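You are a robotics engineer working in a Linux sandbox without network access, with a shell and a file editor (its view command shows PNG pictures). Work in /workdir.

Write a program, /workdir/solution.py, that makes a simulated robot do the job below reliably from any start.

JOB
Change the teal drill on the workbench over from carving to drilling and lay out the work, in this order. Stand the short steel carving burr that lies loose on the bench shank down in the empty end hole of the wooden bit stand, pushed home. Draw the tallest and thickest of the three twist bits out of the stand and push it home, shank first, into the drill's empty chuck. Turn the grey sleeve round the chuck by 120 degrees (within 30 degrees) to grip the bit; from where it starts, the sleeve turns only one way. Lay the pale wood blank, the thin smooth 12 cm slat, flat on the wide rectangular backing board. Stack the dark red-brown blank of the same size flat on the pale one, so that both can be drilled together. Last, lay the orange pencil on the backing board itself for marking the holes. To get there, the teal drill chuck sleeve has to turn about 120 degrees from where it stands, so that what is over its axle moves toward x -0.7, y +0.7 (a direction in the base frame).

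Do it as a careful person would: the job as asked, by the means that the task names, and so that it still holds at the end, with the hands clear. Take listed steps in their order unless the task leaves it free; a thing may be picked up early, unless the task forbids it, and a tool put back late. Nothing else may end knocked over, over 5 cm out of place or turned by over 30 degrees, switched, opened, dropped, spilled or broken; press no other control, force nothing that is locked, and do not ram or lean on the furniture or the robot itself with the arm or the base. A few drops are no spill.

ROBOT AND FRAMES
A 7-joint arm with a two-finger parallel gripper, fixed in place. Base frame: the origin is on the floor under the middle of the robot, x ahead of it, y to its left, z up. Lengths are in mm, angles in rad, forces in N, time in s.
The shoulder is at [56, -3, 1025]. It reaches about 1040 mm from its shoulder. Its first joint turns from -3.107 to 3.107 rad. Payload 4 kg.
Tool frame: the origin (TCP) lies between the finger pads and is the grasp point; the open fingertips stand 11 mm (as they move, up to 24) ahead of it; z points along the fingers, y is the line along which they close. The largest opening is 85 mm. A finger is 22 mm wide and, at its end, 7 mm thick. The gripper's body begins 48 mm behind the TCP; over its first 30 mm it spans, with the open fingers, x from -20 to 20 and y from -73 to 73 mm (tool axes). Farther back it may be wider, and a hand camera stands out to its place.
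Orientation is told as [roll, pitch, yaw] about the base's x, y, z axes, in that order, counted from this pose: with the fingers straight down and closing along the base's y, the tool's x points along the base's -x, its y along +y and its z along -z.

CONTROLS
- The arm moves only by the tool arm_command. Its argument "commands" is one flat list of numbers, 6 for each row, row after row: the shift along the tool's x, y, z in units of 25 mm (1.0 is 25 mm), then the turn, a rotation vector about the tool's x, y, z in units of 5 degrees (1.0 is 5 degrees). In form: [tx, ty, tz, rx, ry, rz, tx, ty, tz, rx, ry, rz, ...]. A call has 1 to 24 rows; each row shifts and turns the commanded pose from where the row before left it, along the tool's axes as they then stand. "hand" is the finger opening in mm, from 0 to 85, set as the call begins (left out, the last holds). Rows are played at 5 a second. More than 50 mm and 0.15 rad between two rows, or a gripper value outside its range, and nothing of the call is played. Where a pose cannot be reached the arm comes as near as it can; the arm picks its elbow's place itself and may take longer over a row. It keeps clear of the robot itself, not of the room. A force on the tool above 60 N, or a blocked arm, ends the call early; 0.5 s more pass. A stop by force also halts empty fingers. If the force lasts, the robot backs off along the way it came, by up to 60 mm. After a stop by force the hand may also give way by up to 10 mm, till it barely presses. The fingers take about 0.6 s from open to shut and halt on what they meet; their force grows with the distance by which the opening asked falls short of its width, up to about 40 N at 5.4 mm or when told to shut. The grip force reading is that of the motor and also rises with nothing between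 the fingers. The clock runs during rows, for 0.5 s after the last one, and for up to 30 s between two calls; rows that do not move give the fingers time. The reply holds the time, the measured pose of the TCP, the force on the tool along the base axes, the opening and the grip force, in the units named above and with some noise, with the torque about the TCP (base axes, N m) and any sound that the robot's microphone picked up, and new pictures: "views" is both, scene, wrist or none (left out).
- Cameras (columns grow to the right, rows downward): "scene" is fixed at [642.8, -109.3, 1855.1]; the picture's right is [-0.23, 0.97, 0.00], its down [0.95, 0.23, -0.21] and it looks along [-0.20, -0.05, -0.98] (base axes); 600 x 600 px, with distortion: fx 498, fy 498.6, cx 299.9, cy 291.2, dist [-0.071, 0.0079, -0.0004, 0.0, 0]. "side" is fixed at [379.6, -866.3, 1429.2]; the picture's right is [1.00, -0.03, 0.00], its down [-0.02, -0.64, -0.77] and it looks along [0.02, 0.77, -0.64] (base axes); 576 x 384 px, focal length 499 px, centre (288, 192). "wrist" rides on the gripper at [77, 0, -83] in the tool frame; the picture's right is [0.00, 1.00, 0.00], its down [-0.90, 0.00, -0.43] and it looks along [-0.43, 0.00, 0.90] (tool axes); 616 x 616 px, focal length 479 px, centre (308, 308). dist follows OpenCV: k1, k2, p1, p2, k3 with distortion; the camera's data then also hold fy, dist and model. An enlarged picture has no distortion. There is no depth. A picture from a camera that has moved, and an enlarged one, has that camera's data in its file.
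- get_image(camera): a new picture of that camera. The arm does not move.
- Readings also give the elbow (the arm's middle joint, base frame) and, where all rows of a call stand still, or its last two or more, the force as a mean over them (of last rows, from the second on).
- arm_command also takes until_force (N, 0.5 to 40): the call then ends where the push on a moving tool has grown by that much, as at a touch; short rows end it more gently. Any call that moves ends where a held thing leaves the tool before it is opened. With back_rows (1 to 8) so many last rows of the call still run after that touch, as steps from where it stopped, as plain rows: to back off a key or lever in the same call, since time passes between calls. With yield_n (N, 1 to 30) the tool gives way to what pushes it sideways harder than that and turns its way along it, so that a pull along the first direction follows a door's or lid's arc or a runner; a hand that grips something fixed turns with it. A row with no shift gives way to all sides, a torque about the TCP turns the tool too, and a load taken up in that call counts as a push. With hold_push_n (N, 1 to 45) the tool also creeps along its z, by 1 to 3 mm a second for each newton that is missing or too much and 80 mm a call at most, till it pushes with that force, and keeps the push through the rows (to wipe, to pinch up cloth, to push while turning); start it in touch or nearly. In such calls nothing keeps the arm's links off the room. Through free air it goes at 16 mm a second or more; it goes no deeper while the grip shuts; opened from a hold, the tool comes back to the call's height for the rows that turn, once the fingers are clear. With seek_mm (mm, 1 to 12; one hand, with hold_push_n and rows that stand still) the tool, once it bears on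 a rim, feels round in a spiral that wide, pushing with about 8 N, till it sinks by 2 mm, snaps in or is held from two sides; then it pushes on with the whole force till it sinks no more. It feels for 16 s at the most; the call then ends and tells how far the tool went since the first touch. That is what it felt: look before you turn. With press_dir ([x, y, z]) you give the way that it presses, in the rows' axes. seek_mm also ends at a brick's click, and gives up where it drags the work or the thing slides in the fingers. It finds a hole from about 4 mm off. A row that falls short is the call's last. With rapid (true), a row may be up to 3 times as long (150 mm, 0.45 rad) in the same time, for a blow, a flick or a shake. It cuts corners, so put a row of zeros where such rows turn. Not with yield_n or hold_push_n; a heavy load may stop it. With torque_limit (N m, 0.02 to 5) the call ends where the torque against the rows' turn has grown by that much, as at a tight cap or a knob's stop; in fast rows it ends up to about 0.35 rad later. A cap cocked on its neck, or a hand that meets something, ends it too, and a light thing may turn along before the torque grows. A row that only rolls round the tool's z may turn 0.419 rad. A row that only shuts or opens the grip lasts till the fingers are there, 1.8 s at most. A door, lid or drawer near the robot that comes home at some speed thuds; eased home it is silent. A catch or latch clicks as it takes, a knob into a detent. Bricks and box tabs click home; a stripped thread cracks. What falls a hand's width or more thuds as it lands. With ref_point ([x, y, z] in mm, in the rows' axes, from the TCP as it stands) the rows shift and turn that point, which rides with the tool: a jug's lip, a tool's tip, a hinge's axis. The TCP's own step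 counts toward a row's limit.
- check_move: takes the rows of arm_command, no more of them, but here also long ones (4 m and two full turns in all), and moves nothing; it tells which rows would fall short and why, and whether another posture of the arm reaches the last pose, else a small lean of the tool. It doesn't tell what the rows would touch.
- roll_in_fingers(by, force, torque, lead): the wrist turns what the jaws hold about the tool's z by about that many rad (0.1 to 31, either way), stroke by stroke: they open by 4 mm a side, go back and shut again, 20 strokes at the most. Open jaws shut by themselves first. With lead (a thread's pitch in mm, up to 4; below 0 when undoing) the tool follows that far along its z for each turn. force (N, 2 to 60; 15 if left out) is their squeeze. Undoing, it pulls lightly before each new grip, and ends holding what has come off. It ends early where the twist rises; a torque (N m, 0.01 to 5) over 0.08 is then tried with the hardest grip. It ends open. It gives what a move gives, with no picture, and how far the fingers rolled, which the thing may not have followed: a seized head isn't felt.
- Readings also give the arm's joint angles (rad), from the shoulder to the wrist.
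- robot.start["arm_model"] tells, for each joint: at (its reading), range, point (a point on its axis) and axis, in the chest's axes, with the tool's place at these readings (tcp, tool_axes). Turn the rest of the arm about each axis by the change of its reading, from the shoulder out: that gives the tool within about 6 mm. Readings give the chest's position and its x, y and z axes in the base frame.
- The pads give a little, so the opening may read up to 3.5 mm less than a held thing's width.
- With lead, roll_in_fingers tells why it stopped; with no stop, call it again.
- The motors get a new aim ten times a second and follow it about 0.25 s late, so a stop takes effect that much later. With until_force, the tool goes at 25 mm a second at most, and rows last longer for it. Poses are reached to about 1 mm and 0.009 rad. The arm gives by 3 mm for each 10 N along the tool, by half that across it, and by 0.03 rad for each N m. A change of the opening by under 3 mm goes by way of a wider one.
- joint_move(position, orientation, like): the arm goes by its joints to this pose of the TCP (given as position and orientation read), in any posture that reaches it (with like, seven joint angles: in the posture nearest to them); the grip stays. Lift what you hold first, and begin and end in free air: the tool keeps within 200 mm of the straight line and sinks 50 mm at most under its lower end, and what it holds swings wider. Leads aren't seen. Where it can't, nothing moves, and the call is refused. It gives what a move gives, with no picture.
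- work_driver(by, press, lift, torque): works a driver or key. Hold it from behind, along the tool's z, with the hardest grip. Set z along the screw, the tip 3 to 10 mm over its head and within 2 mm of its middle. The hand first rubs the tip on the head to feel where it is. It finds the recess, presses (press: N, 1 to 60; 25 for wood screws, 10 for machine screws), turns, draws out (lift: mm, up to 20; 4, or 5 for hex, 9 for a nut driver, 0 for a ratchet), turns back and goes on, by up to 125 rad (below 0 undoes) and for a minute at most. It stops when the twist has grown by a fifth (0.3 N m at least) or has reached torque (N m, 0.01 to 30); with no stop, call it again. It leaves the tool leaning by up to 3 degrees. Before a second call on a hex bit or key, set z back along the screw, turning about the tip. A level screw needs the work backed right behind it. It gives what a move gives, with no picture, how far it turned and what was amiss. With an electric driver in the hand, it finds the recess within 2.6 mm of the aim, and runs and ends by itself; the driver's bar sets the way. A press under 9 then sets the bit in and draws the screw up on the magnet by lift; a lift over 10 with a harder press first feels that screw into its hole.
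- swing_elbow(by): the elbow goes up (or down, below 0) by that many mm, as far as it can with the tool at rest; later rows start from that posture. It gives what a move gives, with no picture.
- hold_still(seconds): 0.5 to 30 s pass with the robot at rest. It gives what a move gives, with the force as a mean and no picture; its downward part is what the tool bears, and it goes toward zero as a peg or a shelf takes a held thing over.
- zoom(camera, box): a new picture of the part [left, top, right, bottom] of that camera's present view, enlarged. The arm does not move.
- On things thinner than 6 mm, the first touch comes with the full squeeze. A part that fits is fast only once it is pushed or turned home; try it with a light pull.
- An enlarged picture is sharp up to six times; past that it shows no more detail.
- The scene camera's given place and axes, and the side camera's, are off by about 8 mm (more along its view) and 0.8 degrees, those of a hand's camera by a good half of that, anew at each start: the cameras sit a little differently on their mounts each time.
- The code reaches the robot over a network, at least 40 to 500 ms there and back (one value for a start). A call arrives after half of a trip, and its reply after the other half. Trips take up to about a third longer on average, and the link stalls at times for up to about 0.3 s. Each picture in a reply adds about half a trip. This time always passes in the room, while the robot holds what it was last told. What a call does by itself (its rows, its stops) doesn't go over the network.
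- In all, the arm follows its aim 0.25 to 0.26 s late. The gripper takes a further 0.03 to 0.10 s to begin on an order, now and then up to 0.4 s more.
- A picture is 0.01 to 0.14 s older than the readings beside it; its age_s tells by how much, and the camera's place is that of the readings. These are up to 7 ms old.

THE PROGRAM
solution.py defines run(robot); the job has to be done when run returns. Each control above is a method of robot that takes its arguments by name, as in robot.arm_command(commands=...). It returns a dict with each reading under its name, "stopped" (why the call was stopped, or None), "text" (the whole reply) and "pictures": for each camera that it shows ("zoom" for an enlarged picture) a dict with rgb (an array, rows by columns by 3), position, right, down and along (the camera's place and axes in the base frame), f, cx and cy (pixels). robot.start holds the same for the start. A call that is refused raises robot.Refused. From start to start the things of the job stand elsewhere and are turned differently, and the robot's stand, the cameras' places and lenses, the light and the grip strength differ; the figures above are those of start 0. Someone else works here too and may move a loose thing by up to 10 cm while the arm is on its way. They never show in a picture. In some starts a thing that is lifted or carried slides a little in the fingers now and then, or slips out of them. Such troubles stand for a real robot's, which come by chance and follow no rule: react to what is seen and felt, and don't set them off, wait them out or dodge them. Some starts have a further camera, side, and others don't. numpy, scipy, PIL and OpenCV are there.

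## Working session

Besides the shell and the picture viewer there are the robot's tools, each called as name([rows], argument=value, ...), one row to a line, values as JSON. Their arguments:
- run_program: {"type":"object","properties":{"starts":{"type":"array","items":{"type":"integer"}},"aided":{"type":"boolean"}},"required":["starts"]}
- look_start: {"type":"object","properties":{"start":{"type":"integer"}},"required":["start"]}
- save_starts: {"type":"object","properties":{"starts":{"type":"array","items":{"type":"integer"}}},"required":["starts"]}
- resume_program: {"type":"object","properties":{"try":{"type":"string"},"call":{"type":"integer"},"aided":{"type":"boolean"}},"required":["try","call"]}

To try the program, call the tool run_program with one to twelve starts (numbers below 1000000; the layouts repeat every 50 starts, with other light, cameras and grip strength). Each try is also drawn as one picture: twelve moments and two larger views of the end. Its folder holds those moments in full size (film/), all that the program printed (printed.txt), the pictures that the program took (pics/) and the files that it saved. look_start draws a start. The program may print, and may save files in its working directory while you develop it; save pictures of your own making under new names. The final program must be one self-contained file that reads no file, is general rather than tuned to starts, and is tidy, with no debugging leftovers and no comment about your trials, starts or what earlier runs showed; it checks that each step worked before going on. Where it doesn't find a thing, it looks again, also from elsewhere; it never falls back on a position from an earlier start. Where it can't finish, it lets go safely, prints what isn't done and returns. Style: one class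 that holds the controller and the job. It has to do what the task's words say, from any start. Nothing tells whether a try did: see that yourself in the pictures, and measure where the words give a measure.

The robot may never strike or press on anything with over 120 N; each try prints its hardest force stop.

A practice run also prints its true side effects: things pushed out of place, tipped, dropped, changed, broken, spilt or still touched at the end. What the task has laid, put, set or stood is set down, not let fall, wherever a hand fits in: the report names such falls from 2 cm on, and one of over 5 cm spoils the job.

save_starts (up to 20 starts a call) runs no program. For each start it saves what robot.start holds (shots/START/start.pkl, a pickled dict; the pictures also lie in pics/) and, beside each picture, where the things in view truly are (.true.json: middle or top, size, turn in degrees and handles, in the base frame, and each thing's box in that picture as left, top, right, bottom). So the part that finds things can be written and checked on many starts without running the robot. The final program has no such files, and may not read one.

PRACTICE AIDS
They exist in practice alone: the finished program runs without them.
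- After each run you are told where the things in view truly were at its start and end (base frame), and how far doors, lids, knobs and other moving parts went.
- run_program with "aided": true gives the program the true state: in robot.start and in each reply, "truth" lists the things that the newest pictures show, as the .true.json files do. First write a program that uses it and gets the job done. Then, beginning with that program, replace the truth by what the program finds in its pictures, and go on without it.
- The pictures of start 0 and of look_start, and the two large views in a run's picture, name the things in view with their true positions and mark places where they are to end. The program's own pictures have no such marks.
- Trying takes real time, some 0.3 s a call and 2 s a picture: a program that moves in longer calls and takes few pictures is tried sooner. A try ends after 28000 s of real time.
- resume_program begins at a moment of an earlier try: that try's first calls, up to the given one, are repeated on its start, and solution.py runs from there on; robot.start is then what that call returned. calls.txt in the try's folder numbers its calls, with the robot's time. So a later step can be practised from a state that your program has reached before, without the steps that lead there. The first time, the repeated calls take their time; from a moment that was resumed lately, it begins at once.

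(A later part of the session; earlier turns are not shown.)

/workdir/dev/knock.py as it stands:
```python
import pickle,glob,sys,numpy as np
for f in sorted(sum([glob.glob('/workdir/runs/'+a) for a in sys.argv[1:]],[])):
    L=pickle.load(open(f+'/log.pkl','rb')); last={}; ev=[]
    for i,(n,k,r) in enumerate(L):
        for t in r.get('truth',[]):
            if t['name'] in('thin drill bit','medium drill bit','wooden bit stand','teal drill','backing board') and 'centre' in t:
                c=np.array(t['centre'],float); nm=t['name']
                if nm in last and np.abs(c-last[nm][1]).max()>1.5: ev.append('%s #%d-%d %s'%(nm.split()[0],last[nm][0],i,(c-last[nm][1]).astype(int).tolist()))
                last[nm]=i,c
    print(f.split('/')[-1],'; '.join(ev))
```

run_program(starts=[163,164,165,166,168,170,172,177,180,181], aided=false)

```text
start 163: the program ran to its end; ended at 703 s after 350 calls; force stops 0; side effects: none; picture: runs/029_start163/film.png
truly, at the start (base frame, mm): carving burr middle [90.0, -404.0, 803.0], turned 28.0 degrees; fourth stand hole top [188.0, -480.0, 808.0], turned -90.0 degrees; thick drill bit middle [216.0, -480.0, 857.0], turned 180.0 degrees; teal drill chuck mouth top [54.0, -604.0, 835.0], turned 89.0 degrees; teal drill chuck sleeve middle [41.0, -604.0, 835.0], turned to 0.0 degrees (shut 0.0, open 240.0); pale wood blank middle [255.0, -334.0, 809.0], turned -79.0 degrees; backing board top [500.0, -610.0, 822.0], turned -90.0 degrees; dark wood blank middle [705.0, -344.0, 809.0], turned 138.0 degrees; orange pencil middle [539.0, -349.0, 803.0], turned 104.0 degrees; medium drill bit middle [244.0, -480.0, 852.0], turned 180.0 degrees; thin drill bit middle [272.0, -480.0, 847.0],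 turned 180.0 degrees; wooden bit stand middle [230.0, -480.0, 817.0], turned 180.0 degrees
truly, at the end (base frame, mm): carving burr middle [188.0, -480.0, 834.0], turned -12.0 degrees; fourth stand hole top [188.0, -480.0, 808.0], turned -90.0 degrees; thick drill bit middle [104.0, -607.0, 832.0], turned 80.0 degrees; teal drill chuck mouth top [54.0, -605.0, 835.0], turned 88.0 degrees; teal drill chuck sleeve middle [41.0, -605.0, 835.0], turned to 120.3 degrees (shut 0.0, open 240.0); pale wood blank middle [399.0, -611.0, 831.0], turned -180.0 degrees; backing board top [500.0, -610.0, 822.0], turned -90.0 degrees; dark wood blank middle [401.0, -611.0, 849.0], turned -180.0 degrees; orange pencil middle [552.0, -605.0, 825.0], turned 160.0 degrees; backing board middle [500.0, -610.0, 811.0], turned 180.0 degrees; wood paring middle [610.0, -715.0, 802.0], turned 10.0 degrees; sanding block middle [690.0, -780.0, 815.0], turned 180.0 degrees; thin drill bit middle [272.0, -480.0, 847.0], turned -180.0 degrees; medium drill bit middle [244.0, -480.0, 852.0], turned -180.0 degrees; open polish tin middle [540.0, -885.0, 814.0], turned -90.0 degrees; wood paring middle [830.0, -560.0, 802.0], turned -30.0 degrees
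truly, parts that move: teal drill chuck sleeve turns from 0 (shut) to 240 (open) degrees: 0 at the start, 0 to 120.3 on the way, 120.3 at the end; teal drill chuck turns from 0 (shut) to 360 (open) degrees: 0 at the start, -0.1 to 0 on the way, -0.1 at the end; middle bench drawer slides from 0 (shut) to 360 (open) mm: 0 at the start, 0 to 0 on the way, 0 at the end; teal drill direction switch slides from 0 (shut) to 6 (open) mm: -0 at the start, -0 to -0 on the way, -0 at the end; teal drill trigger slides from 0 (shut) to 9 (open) mm: -0 at the start, -0 to -0 on the way, -0 at the end; teal drill lock button slides from 0 (shut) to 4 (open) mm: -0 at the start, -0 to -0 on the way, -0 at the end; vice screw bar turns from -2700 (shut) to 1350 (open) degrees: 0 at the start, 0 to 0 on the way, 0 at the end; vice jaw slides from -30 (shut) to 15 (open) mm: 0 at the start, 0 to 0 on the way, 0 at the end
The job is done.
calls 351 cpu 68 MB 287

start 164: the program ran to its end; ended at 1185 s after 657 calls; force stops 0; side effects: none; picture: runs/029_start164/film.png
truly, at the start (base frame, mm): carving burr middle [40.0, -454.0, 803.0], turned 28.0 degrees; fourth stand hole top [138.0, -530.0, 808.0], turned -90.0 degrees; thick drill bit middle [166.0, -530.0, 857.0], turned 180.0 degrees; teal drill chuck mouth top [4.0, -654.0, 835.0], turned 89.0 degrees; teal drill chuck sleeve middle [-9.0, -654.0, 835.0], turned to 0.0 degrees (shut 0.0, open 240.0); pale wood blank middle [318.0, -449.0, 809.0], turned 112.0 degrees; backing board top [450.0, -660.0, 822.0], turned -90.0 degrees; dark wood blank middle [652.0, -443.0, 809.0], turned -131.0 degrees; orange pencil middle [467.0, -413.0, 803.0], turned 135.0 degrees; medium drill bit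 middle [194.0, -530.0, 852.0], turned 180.0 degrees; thin drill bit middle [222.0, -530.0, 847.0], turned 180.0 degrees; wooden bit stand middle [180.0, -530.0, 817.0], turned 180.0 degrees; teal drill chuck middle [1.0, -654.0, 835.0], turned to 0.0 degrees (shut 0.0, open 360.0); teal drill middle [-147.0, -730.0, 827.0], turned 0.0 degrees
truly, at the end (base frame, mm): carving burr middle [40.0, -454.0, 803.0], turned 28.0 degrees; fourth stand hole top [138.0, -530.0, 808.0], turned -90.0 degrees; thick drill bit middle [166.0, -530.0, 857.0], turned 180.0 degrees; teal drill chuck mouth top [4.0, -654.0, 835.0], turned 89.0 degrees; teal drill chuck sleeve middle [-9.0, -654.0, 835.0], turned to 0.0 degrees (shut 0.0, open 240.0); pale wood blank middle [318.0, -449.0, 809.0], turned 112.0 degrees; backing board top [450.0, -660.0, 822.0], turned -90.0 degrees; dark wood blank middle [652.0, -443.0, 809.0], turned -131.0 degrees; orange pencil middle [467.0, -413.0, 803.0], turned 135.0 degrees; vice screw bar middle [880.0, -309.0, 850.0], turned to 0.0 degrees (shut -2700.0, open 1350.0); vice jaw middle [880.0, -440.0, 849.0], slid to 0.0 (shut -30.0, open 15.0); wood paring middle [780.0, -610.0, 802.0], turned -30.0 degrees; left bench drawer middle [640.0, -532.0, 656.0], slid to 0.0 (shut 0.0, open 360.0)
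truly, parts that move: teal drill chuck sleeve turns from 0 (shut) to 240 (open) degrees: 0 at the start, 0 to 0 on the way, 0 at the end; teal drill chuck turns from 0 (shut) to 360 (open) degrees: 0 at the start, 0 to 0 on the way, 0 at the end; middle bench drawer slides from 0 (shut) to 360 (open) mm: 0 at the start, 0 to 0 on the way, 0 at the end; teal drill trigger slides from 0 (shut) to 9 (open) mm: -0 at the start, -0 to -0 on the way, -0 at the end; teal drill direction switch slides from 0 (shut) to 6 (open) mm: -0 at the start, -0 to -0 on the way, -0 at the end; teal drill lock button slides from 0 (shut) to 4 (open) mm: -0 at the start, -0 to -0 on the way, -0 at the end; right bench drawer slides from 0 (shut) to 360 (open) mm: 0 at the start, 0 to 0 on the way, 0 at the end; left bench drawer slides from 0 (shut) to 360 (open) mm: 0 at the start, 0 to 0 on the way, 0 at the end
stand_burr: the burr is no longer where it was
stand_burr: the pictures of the burr disagree
stand_burr: the pictures of the burr disagree
stand_burr: the pictures of the burr disagree
stand_burr: the pictures of the burr disagree
stand_burr: the pictures of the burr disagree
stand_burr: the pictures of the burr disagree
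stand_burr: the pictures of the burr disagree
stand_burr: the pictures of the burr disagree
Not done: stand the burr in the bit stand; push the thick bit into the chuck; turn the sleeve; lay the pale blank on the board; stack the dark blank on the pale one; lay the pencil on the board
calls 658 cpu 215 MB 288

start 165: the program ran to its end; ended at 679 s after 341 calls; force stops 0; side effects: none; picture: runs/029_start165/film.png
truly, at the start (base frame, mm): carving burr middle [40.0, -354.0, 803.0], turned 28.0 degrees; fourth stand hole top [138.0, -430.0, 808.0], turned -90.0 degrees; thick drill bit middle [166.0, -430.0, 857.0], turned 180.0 degrees; teal drill chuck mouth top [4.0, -554.0, 835.0], turned 89.0 degrees; teal drill chuck sleeve middle [-9.0, -554.0, 835.0], turned to 0.0 degrees (shut 0.0, open 240.0); pale wood blank middle [175.0, -519.0, 809.0], turned 24.0 degrees; backing board top [450.0, -560.0, 822.0], turned -90.0 degrees; dark wood blank middle [275.0, -342.0, 809.0], turned -11.0 degrees; orange pencil middle [649.0, -436.0, 803.0], turned -88.0 degrees; medium drill bit middle [194.0, -430.0, 852.0], turned 180.0 degrees; thin drill bit middle [222.0, -430.0, 847.0], turned 180.0 degrees; wooden bit stand middle [180.0, -430.0, 817.0], turned 180.0 degrees; teal drill chuck middle [1.0, -554.0, 835.0], turned to 0.0 degrees (shut 0.0, open 360.0); teal drill middle [-147.0, -630.0, 827.0], turned 0.0 degrees
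truly, at the end (base frame, mm): carving burr middle [138.0, -429.0, 834.0], turned -6.0 degrees; fourth stand hole top [138.0, -430.0, 808.0], turned -90.0 degrees; thick drill bit middle [53.0, -556.0, 832.0], turned 74.0 degrees; teal drill chuck mouth top [4.0, -555.0, 835.0], turned 88.0 degrees; teal drill chuck sleeve middle [-9.0, -555.0, 835.0], turned to 120.0 degrees (shut 0.0, open 240.0); pale wood blank middle [348.0, -560.0, 831.0], turned 0.0 degrees; backing board top [450.0, -560.0, 822.0], turned -90.0 degrees; dark wood blank middle [347.0, -559.0, 849.0], turned 0.0 degrees; orange pencil middle [518.0, -559.0, 825.0], turned 0.0 degrees; backing board middle [450.0, -560.0, 811.0], turned 180.0 degrees; wood paring middle [560.0, -665.0, 802.0], turned 10.0 degrees; sanding block middle [640.0, -730.0, 815.0], turned 180.0 degrees; thin drill bit middle [222.0, -430.0, 847.0], turned 180.0 degrees; open polish tin middle [490.0, -835.0, 814.0], turned -90.0 degrees; medium drill bit middle [194.0, -430.0, 852.0], turned 180.0 degrees; wood paring middle [210.0, -670.0, 802.0], turned -60.0 degrees
truly, parts that move: teal drill chuck sleeve turns from 0 (shut) to 240 (open) degrees: 0 at the start, 0 to 120 on the way, 120 at the end; teal drill chuck turns from 0 (shut) to 360 (open) degrees: 0 at the start, -0.1 to 0 on the way, -0.1 at the end; middle bench drawer slides from 0 (shut) to 360 (open) mm: 0 at the start, 0 to 0 on the way, 0 at the end; teal drill direction switch slides from 0 (shut) to 6 (open) mm: -0 at the start, -0 to -0 on the way, -0 at the end; teal drill trigger slides from 0 (shut) to 9 (open) mm: -0 at the start, -0 to -0 on the way, -0 at the end; teal drill lock button slides from 0 (shut) to 4 (open) mm: -0 at the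 start, -0 to -0 on the way, -0 at the end; vice jaw slides from -30 (shut) to 15 (open) mm: 0 at the start, 0 to 0 on the way, 0 at the end; vice screw bar turns from -2700 (shut) to 1350 (open) degrees: 0 at the start, 0 to 0 on the way, 0 at the end
The job is done.
calls 342 cpu 65 MB 288

start 166: the program ran to its end; ended at 808 s after 438 calls; force stops 0; side effects: none; picture: runs/029_start166/film.png
truly, at the start (base frame, mm): carving burr middle [40.0, -404.0, 803.0], turned 28.0 degrees; fourth stand hole top [138.0, -480.0, 808.0], turned -90.0 degrees; thick drill bit middle [166.0, -480.0, 857.0], turned 180.0 degrees; teal drill chuck mouth top [4.0, -604.0, 835.0], turned 89.0 degrees; teal drill chuck sleeve middle [-9.0, -604.0, 835.0], turned to 0.0 degrees (shut 0.0, open 240.0); pale wood blank middle [266.0, -342.0, 809.0], turned -76.0 degrees; backing board top [450.0, -610.0, 822.0], turned -90.0 degrees; dark wood blank middle [438.0, -382.0, 809.0], turned -148.0 degrees; orange pencil middle [579.0, -487.0, 803.0], turned 11.0 degrees; teal drill chuck middle [1.0, -604.0, 835.0], turned to 0.0 degrees (shut 0.0, open 360.0); teal drill middle [-147.0, -680.0, 827.0], turned 0.0 degrees; teal drill direction switch middle [-180.0, -646.0, 827.0], slid to -0.0 (shut 0.0, open 6.0); quench tin middle [-355.0, -570.0, 848.0], turned -90.0 degrees; medium drill bit middle [194.0, -480.0, 852.0], turned -180.0 degrees; teal drill trigger middle [-187.0, -668.0, 828.0], slid to -0.0 (shut 0.0, open 9.0); wooden bit stand middle [180.0, -480.0, 817.0], turned 180.0 degrees
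truly, at the end (base frame, mm): carving burr middle [138.0, -479.0, 834.0], turned -11.0 degrees; fourth stand hole top [138.0, -480.0, 808.0], turned -90.0 degrees; thick drill bit middle [54.0, -606.0, 832.0], turned -100.0 degrees; teal drill chuck mouth top [4.0, -605.0, 835.0], turned 88.0 degrees; teal drill chuck sleeve middle [-9.0, -605.0, 835.0], turned to 120.8 degrees (shut 0.0, open 240.0); pale wood blank middle [347.0, -611.0, 831.0], turned 180.0 degrees; backing board top [450.0, -610.0, 822.0], turned -90.0 degrees; dark wood blank middle [343.0, -612.0, 849.0], turned 180.0 degrees; orange pencil middle [517.0, -611.0, 825.0], turned 0.0 degrees; backing board middle [450.0, -610.0, 811.0], turned -180.0 degrees; wood paring middle [560.0, -715.0, 802.0], turned 10.0 degrees; sanding block middle [640.0, -780.0, 815.0], turned 180.0 degrees; thin drill bit middle [222.0, -480.0, 847.0], turned 180.0 degrees; medium drill bit middle [194.0, -480.0, 852.0], turned 180.0 degrees; open polish tin middle [490.0, -885.0, 814.0], turned -90.0 degrees; wood paring middle [210.0, -720.0, 802.0], turned -60.0 degrees
truly, parts that move: teal drill chuck sleeve turns from 0 (shut) to 240 (open) degrees: 0 at the start, 0 to 120.8 on the way, 120.8 at the end; teal drill chuck turns from 0 (shut) to 360 (open) degrees: 0 at the start, -0.1 to 0 on the way, -0.1 at the end; teal drill direction switch slides from 0 (shut) to 6 (open) mm: -0 at the start, -0 to -0 on the way, -0 at the end; teal drill trigger slides from 0 (shut) to 9 (open) mm: -0 at the start, -0 to -0 on the way, -0 at the end; middle bench drawer slides from 0 (shut) to 360 (open) mm: 0 at the start, 0 to 0 on the way, 0 at the end; teal drill lock button slides from 0 (shut) to 4 (open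) mm: -0 at the start, -0 to -0 on the way, -0 at the end; left bench drawer slides from 0 (shut) to 360 (open) mm: 0 at the start, 0 to 0 on the way, 0 at the end; vice jaw slides from -30 (shut) to 15 (open) mm: 0 at the start, 0 to 0 on the way, 0 at the end
lay_pencil: the pencil slipped out of the fingers
lay_pencil: the pencil slipped out of the fingers
The job is done.
calls 439 cpu 88 MB 285

start 168: the program ran to its end; ended at 689 s after 380 calls; force stops 0; side effects: none; picture: runs/029_start168/film.png
truly, at the start (base frame, mm): carving burr middle [40.0, -404.0, 803.0], turned 28.0 degrees; fourth stand hole top [138.0, -480.0, 808.0], turned -90.0 degrees; thick drill bit middle [166.0, -480.0, 857.0], turned 180.0 degrees; teal drill chuck mouth top [4.0, -604.0, 835.0], turned 89.0 degrees; teal drill chuck sleeve middle [-9.0, -604.0, 835.0], turned to 0.0 degrees (shut 0.0, open 240.0); pale wood blank middle [356.0, -344.0, 809.0], turned 92.0 degrees; backing board top [450.0, -610.0, 822.0], turned -90.0 degrees; dark wood blank middle [459.0, -460.0, 809.0], turned -34.0 degrees; orange pencil middle [595.0, -347.0, 803.0], turned -50.0 degrees; medium drill bit middle [194.0, -480.0, 852.0], turned 180.0 degrees
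truly, at the end (base frame, mm): carving burr middle [138.0, -480.0, 834.0], turned -15.0 degrees; fourth stand hole top [138.0, -480.0, 808.0], turned -90.0 degrees; thick drill bit middle [53.0, -606.0, 832.0], turned 80.0 degrees; teal drill chuck mouth top [4.0, -605.0, 835.0], turned 88.0 degrees; teal drill chuck sleeve middle [-9.0, -604.0, 835.0], turned to 119.8 degrees (shut 0.0, open 240.0); pale wood blank middle [348.0, -610.0, 831.0], turned 0.0 degrees; backing board top [450.0, -610.0, 822.0], turned -90.0 degrees; dark wood blank middle [348.0, -612.0, 849.0], turned 2.0 degrees; orange pencil middle [518.0, -613.0, 825.0], turned -20.0 degrees; backing board middle [450.0, -610.0, 811.0], turned 180.0 degrees; wood paring middle [560.0, -715.0, 802.0], turned 10.0 degrees; sanding block middle [640.0, -780.0, 815.0], turned 180.0 degrees; medium drill bit middle [194.0, -480.0, 852.0], turned -180.0 degrees; open polish tin middle [490.0, -885.0, 814.0], turned -90.0 degrees; wood paring middle [210.0, -720.0, 802.0], turned -60.0 degrees; wood paring middle [780.0, -560.0, 802.0], turned -30.0 degrees
truly, parts that move: teal drill chuck sleeve turns from 0 (shut) to 240 (open) degrees: 0 at the start, 0 to 119.9 on the way, 119.8 at the end; teal drill chuck turns from 0 (shut) to 360 (open) degrees: 0 at the start, -0.1 to 0 on the way, -0.1 at the end; middle bench drawer slides from 0 (shut) to 360 (open) mm: 0 at the start, 0 to 0 on the way, 0 at the end; teal drill trigger slides from 0 (shut) to 9 (open) mm: -0 at the start, -0 to -0 on the way, -0 at the end; teal drill direction switch slides from 0 (shut) to 6 (open) mm: -0 at the start, -0 to -0 on the way, -0 at the end; teal drill lock button slides from 0 (shut) to 4 (open) mm: -0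 at the start, -0 to -0 on the way, -0 at the end; left bench drawer slides from 0 (shut) to 360 (open) mm: 0 at the start, 0 to 0 on the way, 0 at the end; vice screw bar turns from -2700 (shut) to 1350 (open) degrees: 0 at the start, 0 to 0 on the way, 0 at the end
stack_dark: the dark blank slipped out of the fingers
The job is done.
calls 381 cpu 72 MB 286

start 170: the program ran to its end; ended at 633 s after 336 calls; force stops 0; side effects: none; picture: runs/029_start170/film.png
truly, at the start (base frame, mm): carving burr middle [40.0, -354.0, 803.0], turned 28.0 degrees; fourth stand hole top [138.0, -430.0, 808.0], turned -90.0 degrees; thick drill bit middle [166.0, -430.0, 857.0], turned 180.0 degrees; teal drill chuck mouth top [4.0, -554.0, 835.0], turned 89.0 degrees; teal drill chuck sleeve middle [-9.0, -554.0, 835.0], turned to 0.0 degrees (shut 0.0, open 240.0); pale wood blank middle [323.0, -399.0, 809.0], turned 15.0 degrees; backing board top [450.0, -560.0, 822.0], turned -90.0 degrees; dark wood blank middle [478.0, -361.0, 809.0], turned -11.0 degrees; orange pencil middle [629.0, -347.0, 803.0], turned -73.0 degrees; medium drill bit middle [194.0, -430.0, 852.0], turned 180.0 degrees; thin drill bit middle [222.0, -430.0, 847.0], turned 180.0 degrees; wooden bit stand middle [180.0, -430.0, 817.0], turned 180.0 degrees
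truly, at the end (base frame, mm): carving burr middle [136.0, -430.0, 834.0], turned -18.0 degrees; fourth stand hole top [138.0, -430.0, 808.0], turned -90.0 degrees; thick drill bit middle [53.0, -556.0, 832.0], turned 16.0 degrees; teal drill chuck mouth top [4.0, -555.0, 835.0], turned 88.0 degrees; teal drill chuck sleeve middle [-9.0, -554.0, 835.0], turned to 119.4 degrees (shut 0.0, open 240.0); pale wood blank middle [351.0, -560.0, 831.0], turned 0.0 degrees; backing board top [450.0, -560.0, 822.0], turned -90.0 degrees; dark wood blank middle [351.0, -560.0, 849.0], turned 1.0 degrees; orange pencil middle [518.0, -562.0, 825.0], turned -20.0 degrees; backing board middle [450.0, -560.0, 811.0], turned 180.0 degrees; wood paring middle [560.0, -665.0, 802.0], turned 10.0 degrees; sanding block middle [640.0, -730.0, 815.0], turned 180.0 degrees; thin drill bit middle [222.0, -430.0, 847.0], turned 180.0 degrees; medium drill bit middle [194.0, -430.0, 852.0], turned 180.0 degrees; open polish tin middle [490.0, -835.0, 814.0], turned -90.0 degrees; wood paring middle [210.0, -670.0, 802.0], turned -60.0 degrees
truly, parts that move: teal drill chuck sleeve turns from 0 (shut) to 240 (open) degrees: 0 at the start, 0 to 119.4 on the way, 119.4 at the end; teal drill chuck turns from 0 (shut) to 360 (open) degrees: 0 at the start, -0.1 to 0 on the way, -0.1 at the end; teal drill direction switch slides from 0 (shut) to 6 (open) mm: -0 at the start, -0 to -0 on the way, -0 at the end; teal drill trigger slides from 0 (shut) to 9 (open) mm: -0 at the start, -0 to -0 on the way, -0 at the end; teal drill lock button slides from 0 (shut) to 4 (open) mm: -0 at the start, -0 to -0 on the way, -0 at the end; middle bench drawer slides from 0 (shut) to 360 (open)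 mm: 0 at the start, 0 to 0 on the way, 0 at the end; vice jaw slides from -30 (shut) to 15 (open) mm: 0 at the start, 0 to 0 on the way, 0 at the end; vice screw bar turns from -2700 (shut) to 1350 (open) degrees: 0 at the start, 0 to 0 on the way, 0 at the end
The job is done.
calls 337 cpu 67 MB 290

start 172: the program ran to its end; ended at 810 s after 450 calls; force stops 0; side effects: none; picture: runs/029_start172/film.png
truly, at the start (base frame, mm): carving burr middle [40.0, -404.0, 803.0], turned 28.0 degrees; fourth stand hole top [138.0, -480.0, 808.0], turned -90.0 degrees; thick drill bit middle [166.0, -480.0, 857.0], turned 180.0 degrees; teal drill chuck mouth top [4.0, -604.0, 835.0], turned 89.0 degrees; teal drill chuck sleeve middle [-9.0, -604.0, 835.0], turned to 0.0 degrees (shut 0.0, open 240.0); pale wood blank middle [168.0, -378.0, 809.0], turned 129.0 degrees; backing board top [450.0, -610.0, 822.0], turned -90.0 degrees; dark wood blank middle [367.0, -323.0, 809.0], turned 16.0 degrees; orange pencil middle [621.0, -328.0, 803.0], turned -130.0 degrees; medium drill bit middle [194.0, -480.0, 852.0], turned 180.0 degrees; thin drill bit middle [222.0, -480.0, 847.0], turned 180.0 degrees; wooden bit stand middle [180.0, -480.0, 817.0], turned 180.0 degrees; teal drill chuck middle [1.0, -604.0, 835.0], turned to 0.0 degrees (shut 0.0, open 360.0)
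truly, at the end (base frame, mm): carving burr middle [138.0, -480.0, 834.0], turned -23.0 degrees; fourth stand hole top [138.0, -480.0, 808.0], turned -90.0 degrees; thick drill bit middle [53.0, -605.0, 832.0], turned 80.0 degrees; teal drill chuck mouth top [4.0, -604.0, 835.0], turned 89.0 degrees; teal drill chuck sleeve middle [-9.0, -604.0, 835.0], turned to 118.6 degrees (shut 0.0, open 240.0); pale wood blank middle [348.0, -611.0, 831.0], turned 180.0 degrees; backing board top [450.0, -610.0, 822.0], turned -90.0 degrees; dark wood blank middle [346.0, -609.0, 849.0], turned 0.0 degrees; orange pencil middle [501.0, -589.0, 825.0], turned -180.0 degrees; backing board middle [450.0, -610.0, 811.0], turned 180.0 degrees; wood paring middle [560.0, -715.0, 802.0], turned 10.0 degrees; thin drill bit middle [222.0, -480.0, 847.0], turned 180.0 degrees; sanding block middle [640.0, -780.0, 815.0], turned 180.0 degrees; medium drill bit middle [194.0, -480.0, 852.0], turned 180.0 degrees; open polish tin middle [490.0, -885.0, 814.0], turned -90.0 degrees; wood paring middle [780.0, -560.0, 802.0], turned -30.0 degrees
truly, parts that move: teal drill chuck sleeve turns from 0 (shut) to 240 (open) degrees: 0 at the start, 0 to 118.6 on the way, 118.6 at the end; teal drill chuck turns from 0 (shut) to 360 (open) degrees: 0 at the start, -0.1 to 0 on the way, -0.1 at the end; teal drill direction switch slides from 0 (shut) to 6 (open) mm: -0 at the start, -0 to -0 on the way, -0 at the end; teal drill trigger slides from 0 (shut) to 9 (open) mm: -0 at the start, -0 to -0 on the way, -0 at the end; teal drill lock button slides from 0 (shut) to 4 (open) mm: -0 at the start, -0 to -0 on the way, -0 at the end; vice screw bar turns from -2700 (shut) to 1350 (open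) degrees: 0 at the start, 0 to 0 on the way, 0 at the end; vice jaw slides from -30 (shut) to 15 (open) mm: 0 at the start, 0 to 0 on the way, 0 at the end; left bench drawer slides from 0 (shut) to 360 (open) mm: 0 at the start, 0 to 0 on the way, 0 at the end
chuck_bit: it is not clear which bit is the tallest
lay_pencil: the pencil slipped out of the fingers
The job is done.
calls 451 cpu 96 MB 286

start 177: the program ran to its end; ended at 700 s after 376 calls; force stops 0; side effects: none; picture: runs/029_start177/film.png
truly, at the start (base frame, mm): carving burr middle [40.0, -354.0, 803.0], turned 28.0 degrees; fourth stand hole top [138.0, -430.0, 808.0], turned -90.0 degrees; thick drill bit middle [166.0, -430.0, 857.0], turned 180.0 degrees; teal drill chuck mouth top [4.0, -554.0, 835.0], turned 89.0 degrees; teal drill chuck sleeve middle [-9.0, -554.0, 835.0], turned to 0.0 degrees (shut 0.0, open 240.0); pale wood blank middle [307.0, -318.0, 809.0], turned 154.0 degrees; backing board top [450.0, -560.0, 822.0], turned -90.0 degrees; dark wood blank middle [464.0, -294.0, 809.0], turned -23.0 degrees; orange pencil middle [611.0, -306.0, 803.0], turned -141.0 degrees; thin drill bit middle [222.0, -430.0, 847.0], turned 180.0 degrees; wooden bit stand middle [180.0, -430.0, 817.0], turned 180.0 degrees; backing board middle [450.0, -560.0, 811.0], turned 180.0 degrees
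truly, at the end (base frame, mm): fourth stand hole top [138.0, -430.0, 808.0], turned -90.0 degrees; thick drill bit middle [53.0, -555.0, 832.0], turned 16.0 degrees; teal drill chuck mouth top [4.0, -554.0, 835.0], turned 88.0 degrees; teal drill chuck sleeve middle [-9.0, -554.0, 835.0], turned to 118.8 degrees (shut 0.0, open 240.0); pale wood blank middle [349.0, -560.0, 831.0], turned 179.0 degrees; backing board top [450.0, -560.0, 822.0], turned -90.0 degrees; dark wood blank middle [348.0, -562.0, 849.0], turned 0.0 degrees; orange pencil middle [501.0, -557.0, 825.0], turned 160.0 degrees; backing board middle [450.0, -560.0, 811.0], turned 180.0 degrees; wood paring middle [560.0, -665.0, 802.0], turned 10.0 degrees; sanding block middle [640.0, -730.0, 815.0], turned 180.0 degrees; open polish tin middle [490.0, -835.0, 814.0], turned -90.0 degrees; wood paring middle [210.0, -670.0, 802.0], turned -60.0 degrees; wood paring middle [780.0, -510.0, 802.0], turned -30.0 degrees; wooden bit stand middle [180.0, -430.0, 817.0], turned 180.0 degrees; paint brush middle [320.0, -830.0, 808.0], turned 180.0 degrees
truly, parts that move: teal drill chuck sleeve turns from 0 (shut) to 240 (open) degrees: 0 at the start, 0 to 118.8 on the way, 118.8 at the end; teal drill chuck turns from 0 (shut) to 360 (open) degrees: 0 at the start, -0.1 to 0 on the way, -0.1 at the end; teal drill direction switch slides from 0 (shut) to 6 (open) mm: -0 at the start, -0 to -0 on the way, -0 at the end; teal drill trigger slides from 0 (shut) to 9 (open) mm: -0 at the start, -0 to -0 on the way, -0 at the end; teal drill lock button slides from 0 (shut) to 4 (open) mm: -0 at the start, -0 to -0 on the way, -0 at the end; vice jaw slides from -30 (shut) to 15 (open) mm: 0 at the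 start, 0 to 0 on the way, 0 at the end; vice screw bar turns from -2700 (shut) to 1350 (open) degrees: 0 at the start, 0 to 0 on the way, 0 at the end
lay_pale: the pale blank is no longer where it was
The job is done.
calls 377 cpu 78 MB 287

start 180: the program ran to its end; ended at 837 s after 446 calls; force stops 0; side effects: none; picture: runs/029_start180/film.png
truly, at the start (base frame, mm): carving burr middle [90.0, -404.0, 803.0], turned 28.0 degrees; fourth stand hole top [188.0, -480.0, 808.0], turned -90.0 degrees; thick drill bit middle [216.0, -480.0, 857.0], turned 180.0 degrees; teal drill chuck mouth top [54.0, -604.0, 835.0], turned 89.0 degrees; teal drill chuck sleeve middle [41.0, -604.0, 835.0], turned to 0.0 degrees (shut 0.0, open 240.0); pale wood blank middle [359.0, -322.0, 809.0], turned 28.0 degrees; backing board top [500.0, -610.0, 822.0], turned -90.0 degrees; dark wood blank middle [518.0, -367.0, 809.0], turned 60.0 degrees; orange pencil middle [797.0, -381.0, 803.0], turned 77.0 degrees
truly, at the end (base frame, mm): carving burr middle [188.0, -479.0, 834.0], turned -9.0 degrees; fourth stand hole top [188.0, -480.0, 808.0], turned -90.0 degrees; thick drill bit middle [103.0, -605.0, 832.0], turned 16.0 degrees; teal drill chuck mouth top [54.0, -604.0, 835.0], turned 88.0 degrees; teal drill chuck sleeve middle [41.0, -604.0, 835.0], turned to 120.1 degrees (shut 0.0, open 240.0); pale wood blank middle [401.0, -611.0, 831.0], turned 0.0 degrees; backing board top [500.0, -610.0, 822.0], turned -90.0 degrees; dark wood blank middle [400.0, -610.0, 849.0], turned 0.0 degrees; orange pencil middle [552.0, -610.0, 825.0], turned -179.0 degrees; backing board middle [500.0, -610.0, 811.0], turned 180.0 degrees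; wood paring middle [610.0, -715.0, 802.0], turned 10.0 degrees; sanding block middle [690.0, -780.0, 815.0], turned 180.0 degrees; medium drill bit middle [244.0, -480.0, 852.0], turned 180.0 degrees; open polish tin middle [540.0, -885.0, 814.0], turned -90.0 degrees; wood paring middle [830.0, -560.0, 802.0], turned -30.0 degrees; wood paring middle [260.0, -720.0, 802.0], turned -60.0 degrees
truly, parts that move: teal drill chuck sleeve turns from 0 (shut) to 240 (open) degrees: 0 at the start, 0 to 120.1 on the way, 120.1 at the end; teal drill chuck turns from 0 (shut) to 360 (open) degrees: 0 at the start, -0.1 to 0 on the way, -0.1 at the end; middle bench drawer slides from 0 (shut) to 360 (open) mm: 0 at the start, 0 to 0 on the way, 0 at the end; teal drill direction switch slides from 0 (shut) to 6 (open) mm: -0 at the start, -0 to -0 on the way, -0 at the end; teal drill trigger slides from 0 (shut) to 9 (open) mm: -0 at the start, -0 to -0 on the way, -0 at the end; teal drill lock button slides from 0 (shut) to 4 (open) mm: -0 at the start, -0 to -0 on the way, -0 at the end; left bench drawer slides from 0 (shut) to 360 (open) mm: 0 at the start, 0 to 0 on the way, 0 at the end; vice jaw slides from -30 (shut) to 15 (open) mm: 0 at the start, 0 to 0 on the way, 0 at the end
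lay_pale: the pale blank slipped out of the fingers
stack_dark: the dark blank slipped out of the fingers
The job is done.
calls 447 cpu 82 MB 285

start 181: the program ran to its end; ended at 755 s after 383 calls; force stops 0; side effects: none; picture: runs/029_start181/film.png
truly, at the start (base frame, mm): carving burr middle [40.0, -404.0, 803.0], turned 28.0 degrees; fourth stand hole top [138.0, -480.0, 808.0], turned -90.0 degrees; thick drill bit middle [166.0, -480.0, 857.0], turned 180.0 degrees; teal drill chuck mouth top [4.0, -604.0, 835.0], turned 89.0 degrees; teal drill chuck sleeve middle [-9.0, -604.0, 835.0], turned to 0.0 degrees (shut 0.0, open 240.0); pale wood blank middle [340.0, -317.0, 809.0], turned 64.0 degrees; backing board top [450.0, -610.0, 822.0], turned -90.0 degrees; dark wood blank middle [397.0, -483.0, 809.0], turned 180.0 degrees; orange pencil middle [707.0, -308.0, 803.0], turned -146.0 degrees; vice screw bar middle [880.0, -259.0, 850.0], turned to 0.0 degrees (shut -2700.0, open 1350.0); thin drill bit middle [222.0, -480.0, 847.0], turned 180.0 degrees
truly, at the end (base frame, mm): carving burr middle [137.0, -479.0, 834.0], turned 6.0 degrees; fourth stand hole top [138.0, -480.0, 808.0], turned -90.0 degrees; thick drill bit middle [53.0, -605.0, 832.0], turned -116.0 degrees; teal drill chuck mouth top [4.0, -604.0, 835.0], turned 88.0 degrees; teal drill chuck sleeve middle [-9.0, -604.0, 835.0], turned to 119.4 degrees (shut 0.0, open 240.0); pale wood blank middle [349.0, -610.0, 831.0], turned 0.0 degrees; backing board top [450.0, -610.0, 822.0], turned -90.0 degrees; dark wood blank middle [348.0, -611.0, 849.0], turned -180.0 degrees; orange pencil middle [501.0, -610.0, 825.0], turned -180.0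 degrees; backing board middle [450.0, -610.0, 811.0], turned 180.0 degrees; wood paring middle [560.0, -715.0, 802.0], turned 10.0 degrees; sanding block middle [640.0, -780.0, 815.0], turned 180.0 degrees; thin drill bit middle [222.0, -480.0, 847.0], turned 180.0 degrees; medium drill bit middle [194.0, -480.0, 852.0], turned 180.0 degrees; open polish tin middle [490.0, -885.0, 814.0], turned -90.0 degrees; wood paring middle [210.0, -720.0, 802.0], turned -60.0 degrees
truly, parts that move: teal drill chuck sleeve turns from 0 (shut) to 240 (open) degrees: 0 at the start, 0 to 119.6 on the way, 119.4 at the end; vice screw bar turns from -2700 (shut) to 1350 (open) degrees: 0 at the start, 0 to 0 on the way, 0 at the end; teal drill chuck turns from 0 (shut) to 360 (open) degrees: 0 at the start, 0 to 0.3 on the way, 0.2 at the end; middle bench drawer slides from 0 (shut) to 360 (open) mm: 0 at the start, 0 to 0 on the way, 0 at the end; teal drill direction switch slides from 0 (shut) to 6 (open) mm: -0 at the start, -0 to -0 on the way, -0 at the end; teal drill trigger slides from 0 (shut) to 9 (open) mm: -0 at the start, -0 to -0 on the way, -0 at the end; teal drill lock button slides from 0 (shut) to 4 (open) mm: -0 at the start, -0 to -0 on the way, -0 at the end; right bench drawer slides from 0 (shut) to 360 (open) mm: 0 at the start, 0 to 0 on the way, 0 at the end
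The job is done.
calls 384 cpu 80 MB 288
```

```bash
cd /workdir; cd dev; python3 knock.py '029*'; cd ..; grep -vE '^   #' runs/029_start164/diag.txt | cut -c1-190 | awk '/STEP stand_burr 2/{exit} {print}' | grep -vE 'fit (board|pale|dark|pencil|drill)' | head -90; grep -E 'stub|STEP chuck|SETB' runs/029_start172/diag.txt | tr '\n' ';'
```

```text
029_start163 
029_start164 
029_start165 
029_start166 
029_start168 
029_start170 
029_start172 
029_start177 
029_start180 
029_start181 
STEP survey 0
find stand
  search stand scene [(0.69, [187.0, -543.0]), (0.34, [376.0, -921.0]), (0.25, [322.0, -454.0]), (0.24, [485.0, -409.0])] 1s
  search stand wrist [(1.01, [176.0, -532.0]), (0.22, [303.0, -462.0]), (0.18, [244.0, -532.0]), (0.16, [82.0, -528.0])] 0s
  fit stand 1 (5.0, 4.0, 0.0, 0.0, 0.0, 3.0) 0.55 moved [-0.1  3.9  0. ] [ 0.  0. -0.]
  fit stand 1 (5.0, 4.0, 0.0, 0.0, 0.0, 3.0) 0.55 moved [-14.1   3.9   0. ] [ 0.  0. -0.]
  fit stand 1 (5.0, 4.0, 0.0, 0.0, 0.0, 3.0) 0.55 moved [13.8  3.9  0. ] [ 0.  0. -0.]
FOUND stand [ 175.4 -527.9  834. ] no truth
find drill
  search drill scene [(0.86, [-55.0, -678.0]), (0.73, [386.0, -1077.0]), (0.47, [303.0, -1070.0]), (0.47, [-268.0, -1113.0])] 4s
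  search drill wrist [(0.72, [-58.0, -651.0]), (0.35, [-170.0, -639.0]), (0.29, [29.0, -650.0]), (0.29, [-269.0, -644.0])] 0s
FOUND drill [ -55.6 -650.5  835. ] no truth
find burr
  search burr scene [(0.56, [595.0, -1004.0]), (0.54, [629.0, -285.0]), (0.43, [401.0, -1095.0]), (0.41, [-159.0, -55.0])] 1s
  search burr scene [(0.54, [593.0, -1004.0]), (0.5, [561.0, -241.0]), (0.49, [637.0, -285.0]), (0.48, [-388.0, -675.0])] 2s
  search burr scene [(0.54, [595.0, -1004.0]), (0.53, [629.0, -285.0]), (0.46, [-387.0, -677.0]), (0.44, [-229.0, -65.0])] 2s
  search burr wrist [(0.47, [-381.0, -724.0]), (0.42, [-371.0, -801.0]), (0.4, [-486.0, -584.0]), (0.32, [-515.0, -776.0])] 0s
  fit burr 1 (6.0, 2.0, 0.0, 0.0, 0.0, 4.0) 0.12 moved [-1.5  1.2  0. ] [0.  0.  1.6]
  fit burr 1 (6.0, 2.0, 0.0, 0.0, 0.0, 4.0) 0.29 moved [-3.6 -1.8  0. ] [ 0.   0.  -9.3]
  fit burr 1 (6.0, 2.0, 0.0, 0.0, 0.0, 4.0) 0.14 moved [ 1.2 -0.6  0. ] [ 0.   0.  -3.4]
  fit burr 1 (6.0, 2.0, 0.0, 0.0, 0.0, 4.0) 0.29 moved [-3.6  2.1  0. ] [ 0.   0.  -9.2]
  fit burr 1 (6.0, 2.0, 0.0, 0.0, 0.0, 4.0) 0.22 moved [15.  -1.4  0. ] [0. 0. 1.]
  fit burr 1 (6.0, 2.0, 0.0, 0.0, 0.0, 4.0) 0.25 moved [-2.7 -2.   0. ] [ 0.   0.  -2.3]
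  fit burr 1 (6.0, 2.0, 0.0, 0.0, 0.0, 4.0) 0.23 moved [-20.9   3.    0. ] [ 0.   0.  -1.7]
  fit burr 1 (6.0, 2.0, 0.0, 0.0, 0.0, 4.0) 0.16 moved [12.  -2.3  0. ] [0.  0.  1.4]
  fit burr 1 (6.0, 2.0, 0.0, 0.0, 0.0, 4.0) 0.23 moved [-20.9  -0.9   0. ] [ 0.   0.  -1.7]
  fit burr 1 (6.0, 2.0, 0.0, 0.0, 0.0, 4.0) 0.29 moved [ 5.  -2.6  0. ] [ 0.  0. -3.]
  fit burr 1 (6.0, 2.0, 0.0, 0.0, 0.0, 4.0) 0.15 moved [-2.1  0.5  0. ] [0.  0.  1.2]
  fit burr 1 (6.0, 2.0, 0.0, 0.0, 0.0, 4.0) 0.14 moved [15.  -0.3  0. ] [0. 0. 1.]
  search burr wrist [(0.5, [-332.0, -765.0]), (0.45, [-526.0, -739.0]), (0.44, [-517.0, -811.0]), (0.34, [-401.0, -696.0])] 0s
  fit burr 1 (6.0, 2.0, 0.0, 0.0, 0.0, 4.0) 0.09 moved [-5.3 -0.6  0. ] [ 0.   0.  -8.8]
  fit burr 1 (6.0, 2.0, 0.0, 0.0, 0.0, 4.0) 0.10 moved [-1.9  1.5  0. ] [ 0.   0.  -0.1]
  fit burr 1 (6.0, 2.0, 0.0, 0.0, 0.0, 4.0) 0.11 moved [-0.1  2.5  0. ] [ 0.  0. -1.]
  fit burr 1 (6.0, 2.0, 0.0, 0.0, 0.0, 4.0) 0.11 moved [ 7.4 -2.8  0. ] [ 0.   0.  -0.9]
  fit burr 1 (6.0, 2.0, 0.0, 0.0, 0.0, 4.0) 0.07 moved [-11.6   2.9   0. ] [ 0.   0.  -2.7]
  fit burr 1 (6.0, 2.0, 0.0, 0.0, 0.0, 4.0) 0.10 moved [-2.6 -1.9  0. ] [ 0.   0.  -1.2]
  fit burr 1 (6.0, 2.0, 0.0, 0.0, 0.0, 4.0) 0.16 moved [3.7 4.  0. ] [0.  0.  0.5]
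  fit burr 1 (6.0, 2.0, 0.0, 0.0, 0.0, 4.0) 0.18 moved [2.3 4.9 0. ] [0.  0.  2.5]
  fit burr 1 (6.0, 2.0, 0.0, 0.0, 0.0, 4.0) 0.16 moved [3.9 0.1 0. ] [0.  0.  1.7]
  fit burr 1 (6.0, 2.0, 0.0, 0.0, 0.0, 4.0) 0.17 moved [-15.8  -0.5   0. ] [0.  0.  2.8]
  fit burr 1 (6.0, 2.0, 0.0, 0.0, 0.0, 4.0) 0.18 moved [11.7 -0.4  0. ] [0.  0.  2.2]
  fit burr 1 (6.0, 2.0, 0.0, 0.0, 0.0, 4.0) 0.17 moved [2.4 1.3 0. ] [0.  0.  1.4]
  search burr wrist [(0.42, [560.0, -304.0]), (0.26, [557.0, -96.0]), (0.23, [705.0, -131.0]), (0.23, [494.0, -318.0])] 0s
  fit burr 1 (6.0, 2.0, 0.0, 0.0, 0.0, 4.0) 0.33 moved [-22.   -1.7   0. ] [0.  0.  0.1]
  fit burr 1 (6.0, 2.0, 0.0, 0.0, 0.0, 4.0) 0.29 moved [-6.   1.8  0. ] [ 0.   0.  -0.5]
  fit burr 1 (6.0, 2.0, 0.0, 0.0, 0.0, 4.0) 0.18 moved [-5.8  0.9  0. ] [ 0.   0.  -0.2]
  fit burr 1 (6.0, 2.0, 0.0, 0.0, 0.0, 4.0) 0.20 moved [-1.6 -0.9  0. ] [ 0.   0.  -0.2]
  fit burr 1 (6.0, 2.0, 0.0, 0.0, 0.0, 4.0) 0.36 moved [13.4 -3.7  0. ] [ 0.   0.  -0.1]
  fit burr 1 (6.0, 2.0, 0.0, 0.0, 0.0, 4.0) 0.43 moved [-6.6  3.8  0. ] [ 0.   0.  -0.4]
FOUND burr [ 566.6 -312.1  803. ] no truth
find board
  search board scene [(0.94, [457.0, -671.0]), (0.34, [518.0, -654.0]), (0.34, [98.0, -831.0]), (0.31, [-23.0, -835.0])] 1s
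  search board wrist [(0.6, [443.0, -665.0]), (0.24, [595.0, -667.0]), (0.21, [382.0, -671.0]), (0.18, [325.0, -671.0])] 0s
FOUND board [ 444.  -662.5  822. ] no truth
find pale blank
  search pale blank scene [(1.18, [322.0, -460.0]), (0.38, [576.0, -624.0]), (0.35, [336.0, -624.0]), (0.29, [300.0, -672.0])] 1s
  search pale blank wrist [(0.78, [313.0, -448.0]), (0.38, [327.0, -611.0]), (0.28, [438.0, -608.0]), (0.18, [444.0, -530.0])] 0s
FOUND pale blank [ 313.  -448.2  818. ] no truth
find dark blank
  search dark blank scene [(1.16, [651.0, -449.0]), (0.17, [323.0, -462.0]), (0.16, [180.0, -552.0])] 1s
  search dark blank wrist [(1.06, [647.0, -447.0])] 0s
FOUND dark blank [ 647.8 -445.7  818. ] no truth
find pencil
  search pencil scene [(1.25, [473.0, -424.0]), (0.42, [347.0, -613.0]), (0.4, [439.0, -611.0]), (0.4, [180.0, -528.0])] 4s
  search pencil wrist [(0.93, [465.0, -412.0]), (0.47, [454.0, -600.0]), (0.47, [556.0, -600.0]), (0.47, [360.0, -600.0])] 0s
FOUND pencil [ 468.4 -420.5  803.5] no truth
STEP stand_burr 0
find stand
  search stand wrist [(0.95, [177.0, -530.0]), (0.19, [301.0, -458.0]), (0.15, [279.0, -651.0])] 0s
  fit stand 1 (5.0, 4.0, 0.0, 0.0, 0.0, 3.0) 0.59 moved [ 0.1 -0.2  0. ] [ 0.   0.  -0.1]
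  fit stand 1 (5.0, 4.0, 0.0, 0.0, 0.0, 3.0) 0.59 moved [-13.9  -0.2   0. ] [ 0.   0.  -0.1]
  fit stand 1 (5.0, 4.0, 0.0, 0.0, 0.0, 3.0) 0.59 moved [14.1 -0.2  0. ] [ 0.   0.  -0.1]
FOUND stand [ 175.5 -528.1  834. ] no truth
CAL [-1.5 -3.6 -1.3  0.9  1.7  0.9] 801.0
  fit stand 5 (4.0, 4.0, 2.0, 0.0, 0.0, 2.0) 0.58 moved [ 4.5 -1.7  0.1] [0. 0. 0.]
  fit stand 5 (4.0, 4.0, 2.0, 0.0, 0.0, 2.0) 0.58 moved [-9.5 -1.7  0.1] [0. 0. 0.]
  fit stand 5 (4.0, 4.0, 2.0, 0.0, 0.0, 2.0) 0.58 moved [18.4 -1.7  0.1] [0. 0. 0.]
  fit stand 4 (1.0, 1.0, 1.0, 0.0, 0.0, 1.0) 0.56 moved [-0.1 -0.1  0.1] [0. 0. 0.]
MEASURED stand no truth
  stub 11.5
  stub 73.0
  stub 65.5
  stub 55.5
find burr
  search burr wrist [(0.51, [621.0, -301.0]), (0.31, [430.0, -260.0]), (0.25, [687.0, -317.0]), (0.24, [457.0, -313.0])] 0s
  fit burr 1 (6.0, 2.0, 0.0, 0.0, 0.0, 4.0) 0.16 moved [2.  1.3 0. ] [0.  0.  0.3]
  fit burr 1 (6.0, 2.0, 0.0, 0.0, 0.0, 4.0) 0.33 moved [-4.3  4.8  0. ] [0.  0.  0.4]
  fit burr 1 (6.0, 2.0, 0.0, 0.0, 0.0, 4.0) 0.16 moved [ 2.  -2.7  0. ] [0.  0.  0.3]
  fit burr 1 (6.0, 2.0, 0.0, 0.0, 0.0, 4.0) 0.16 moved [1.1 2.7 0. ] [0.  0.  0.2]
  fit burr 1 (6.0, 2.0, 0.0, 0.0, 0.0, 4.0) 0.53 moved [-19.7  -0.8   0. ] [ 0.   0.  -0.1]
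  stub 19.0;  stub 75.0;  stub 63.0;  stub 52.5;STEP chuck_bit 0;  stub 1.5;  stub 37.0;  stub 75.5;  stub 74.0;  stub 56.0;SETBACK chuck_bit it is not clear which bit is the tallest;STEP chuck_bit 1;  stub 1.5;  stub 36.0;  stub 75.5;  stub 72.0;  stub 53.5;  stub 64.5;SETBACK lay_pencil the pencil slipped out of the fingers;
```

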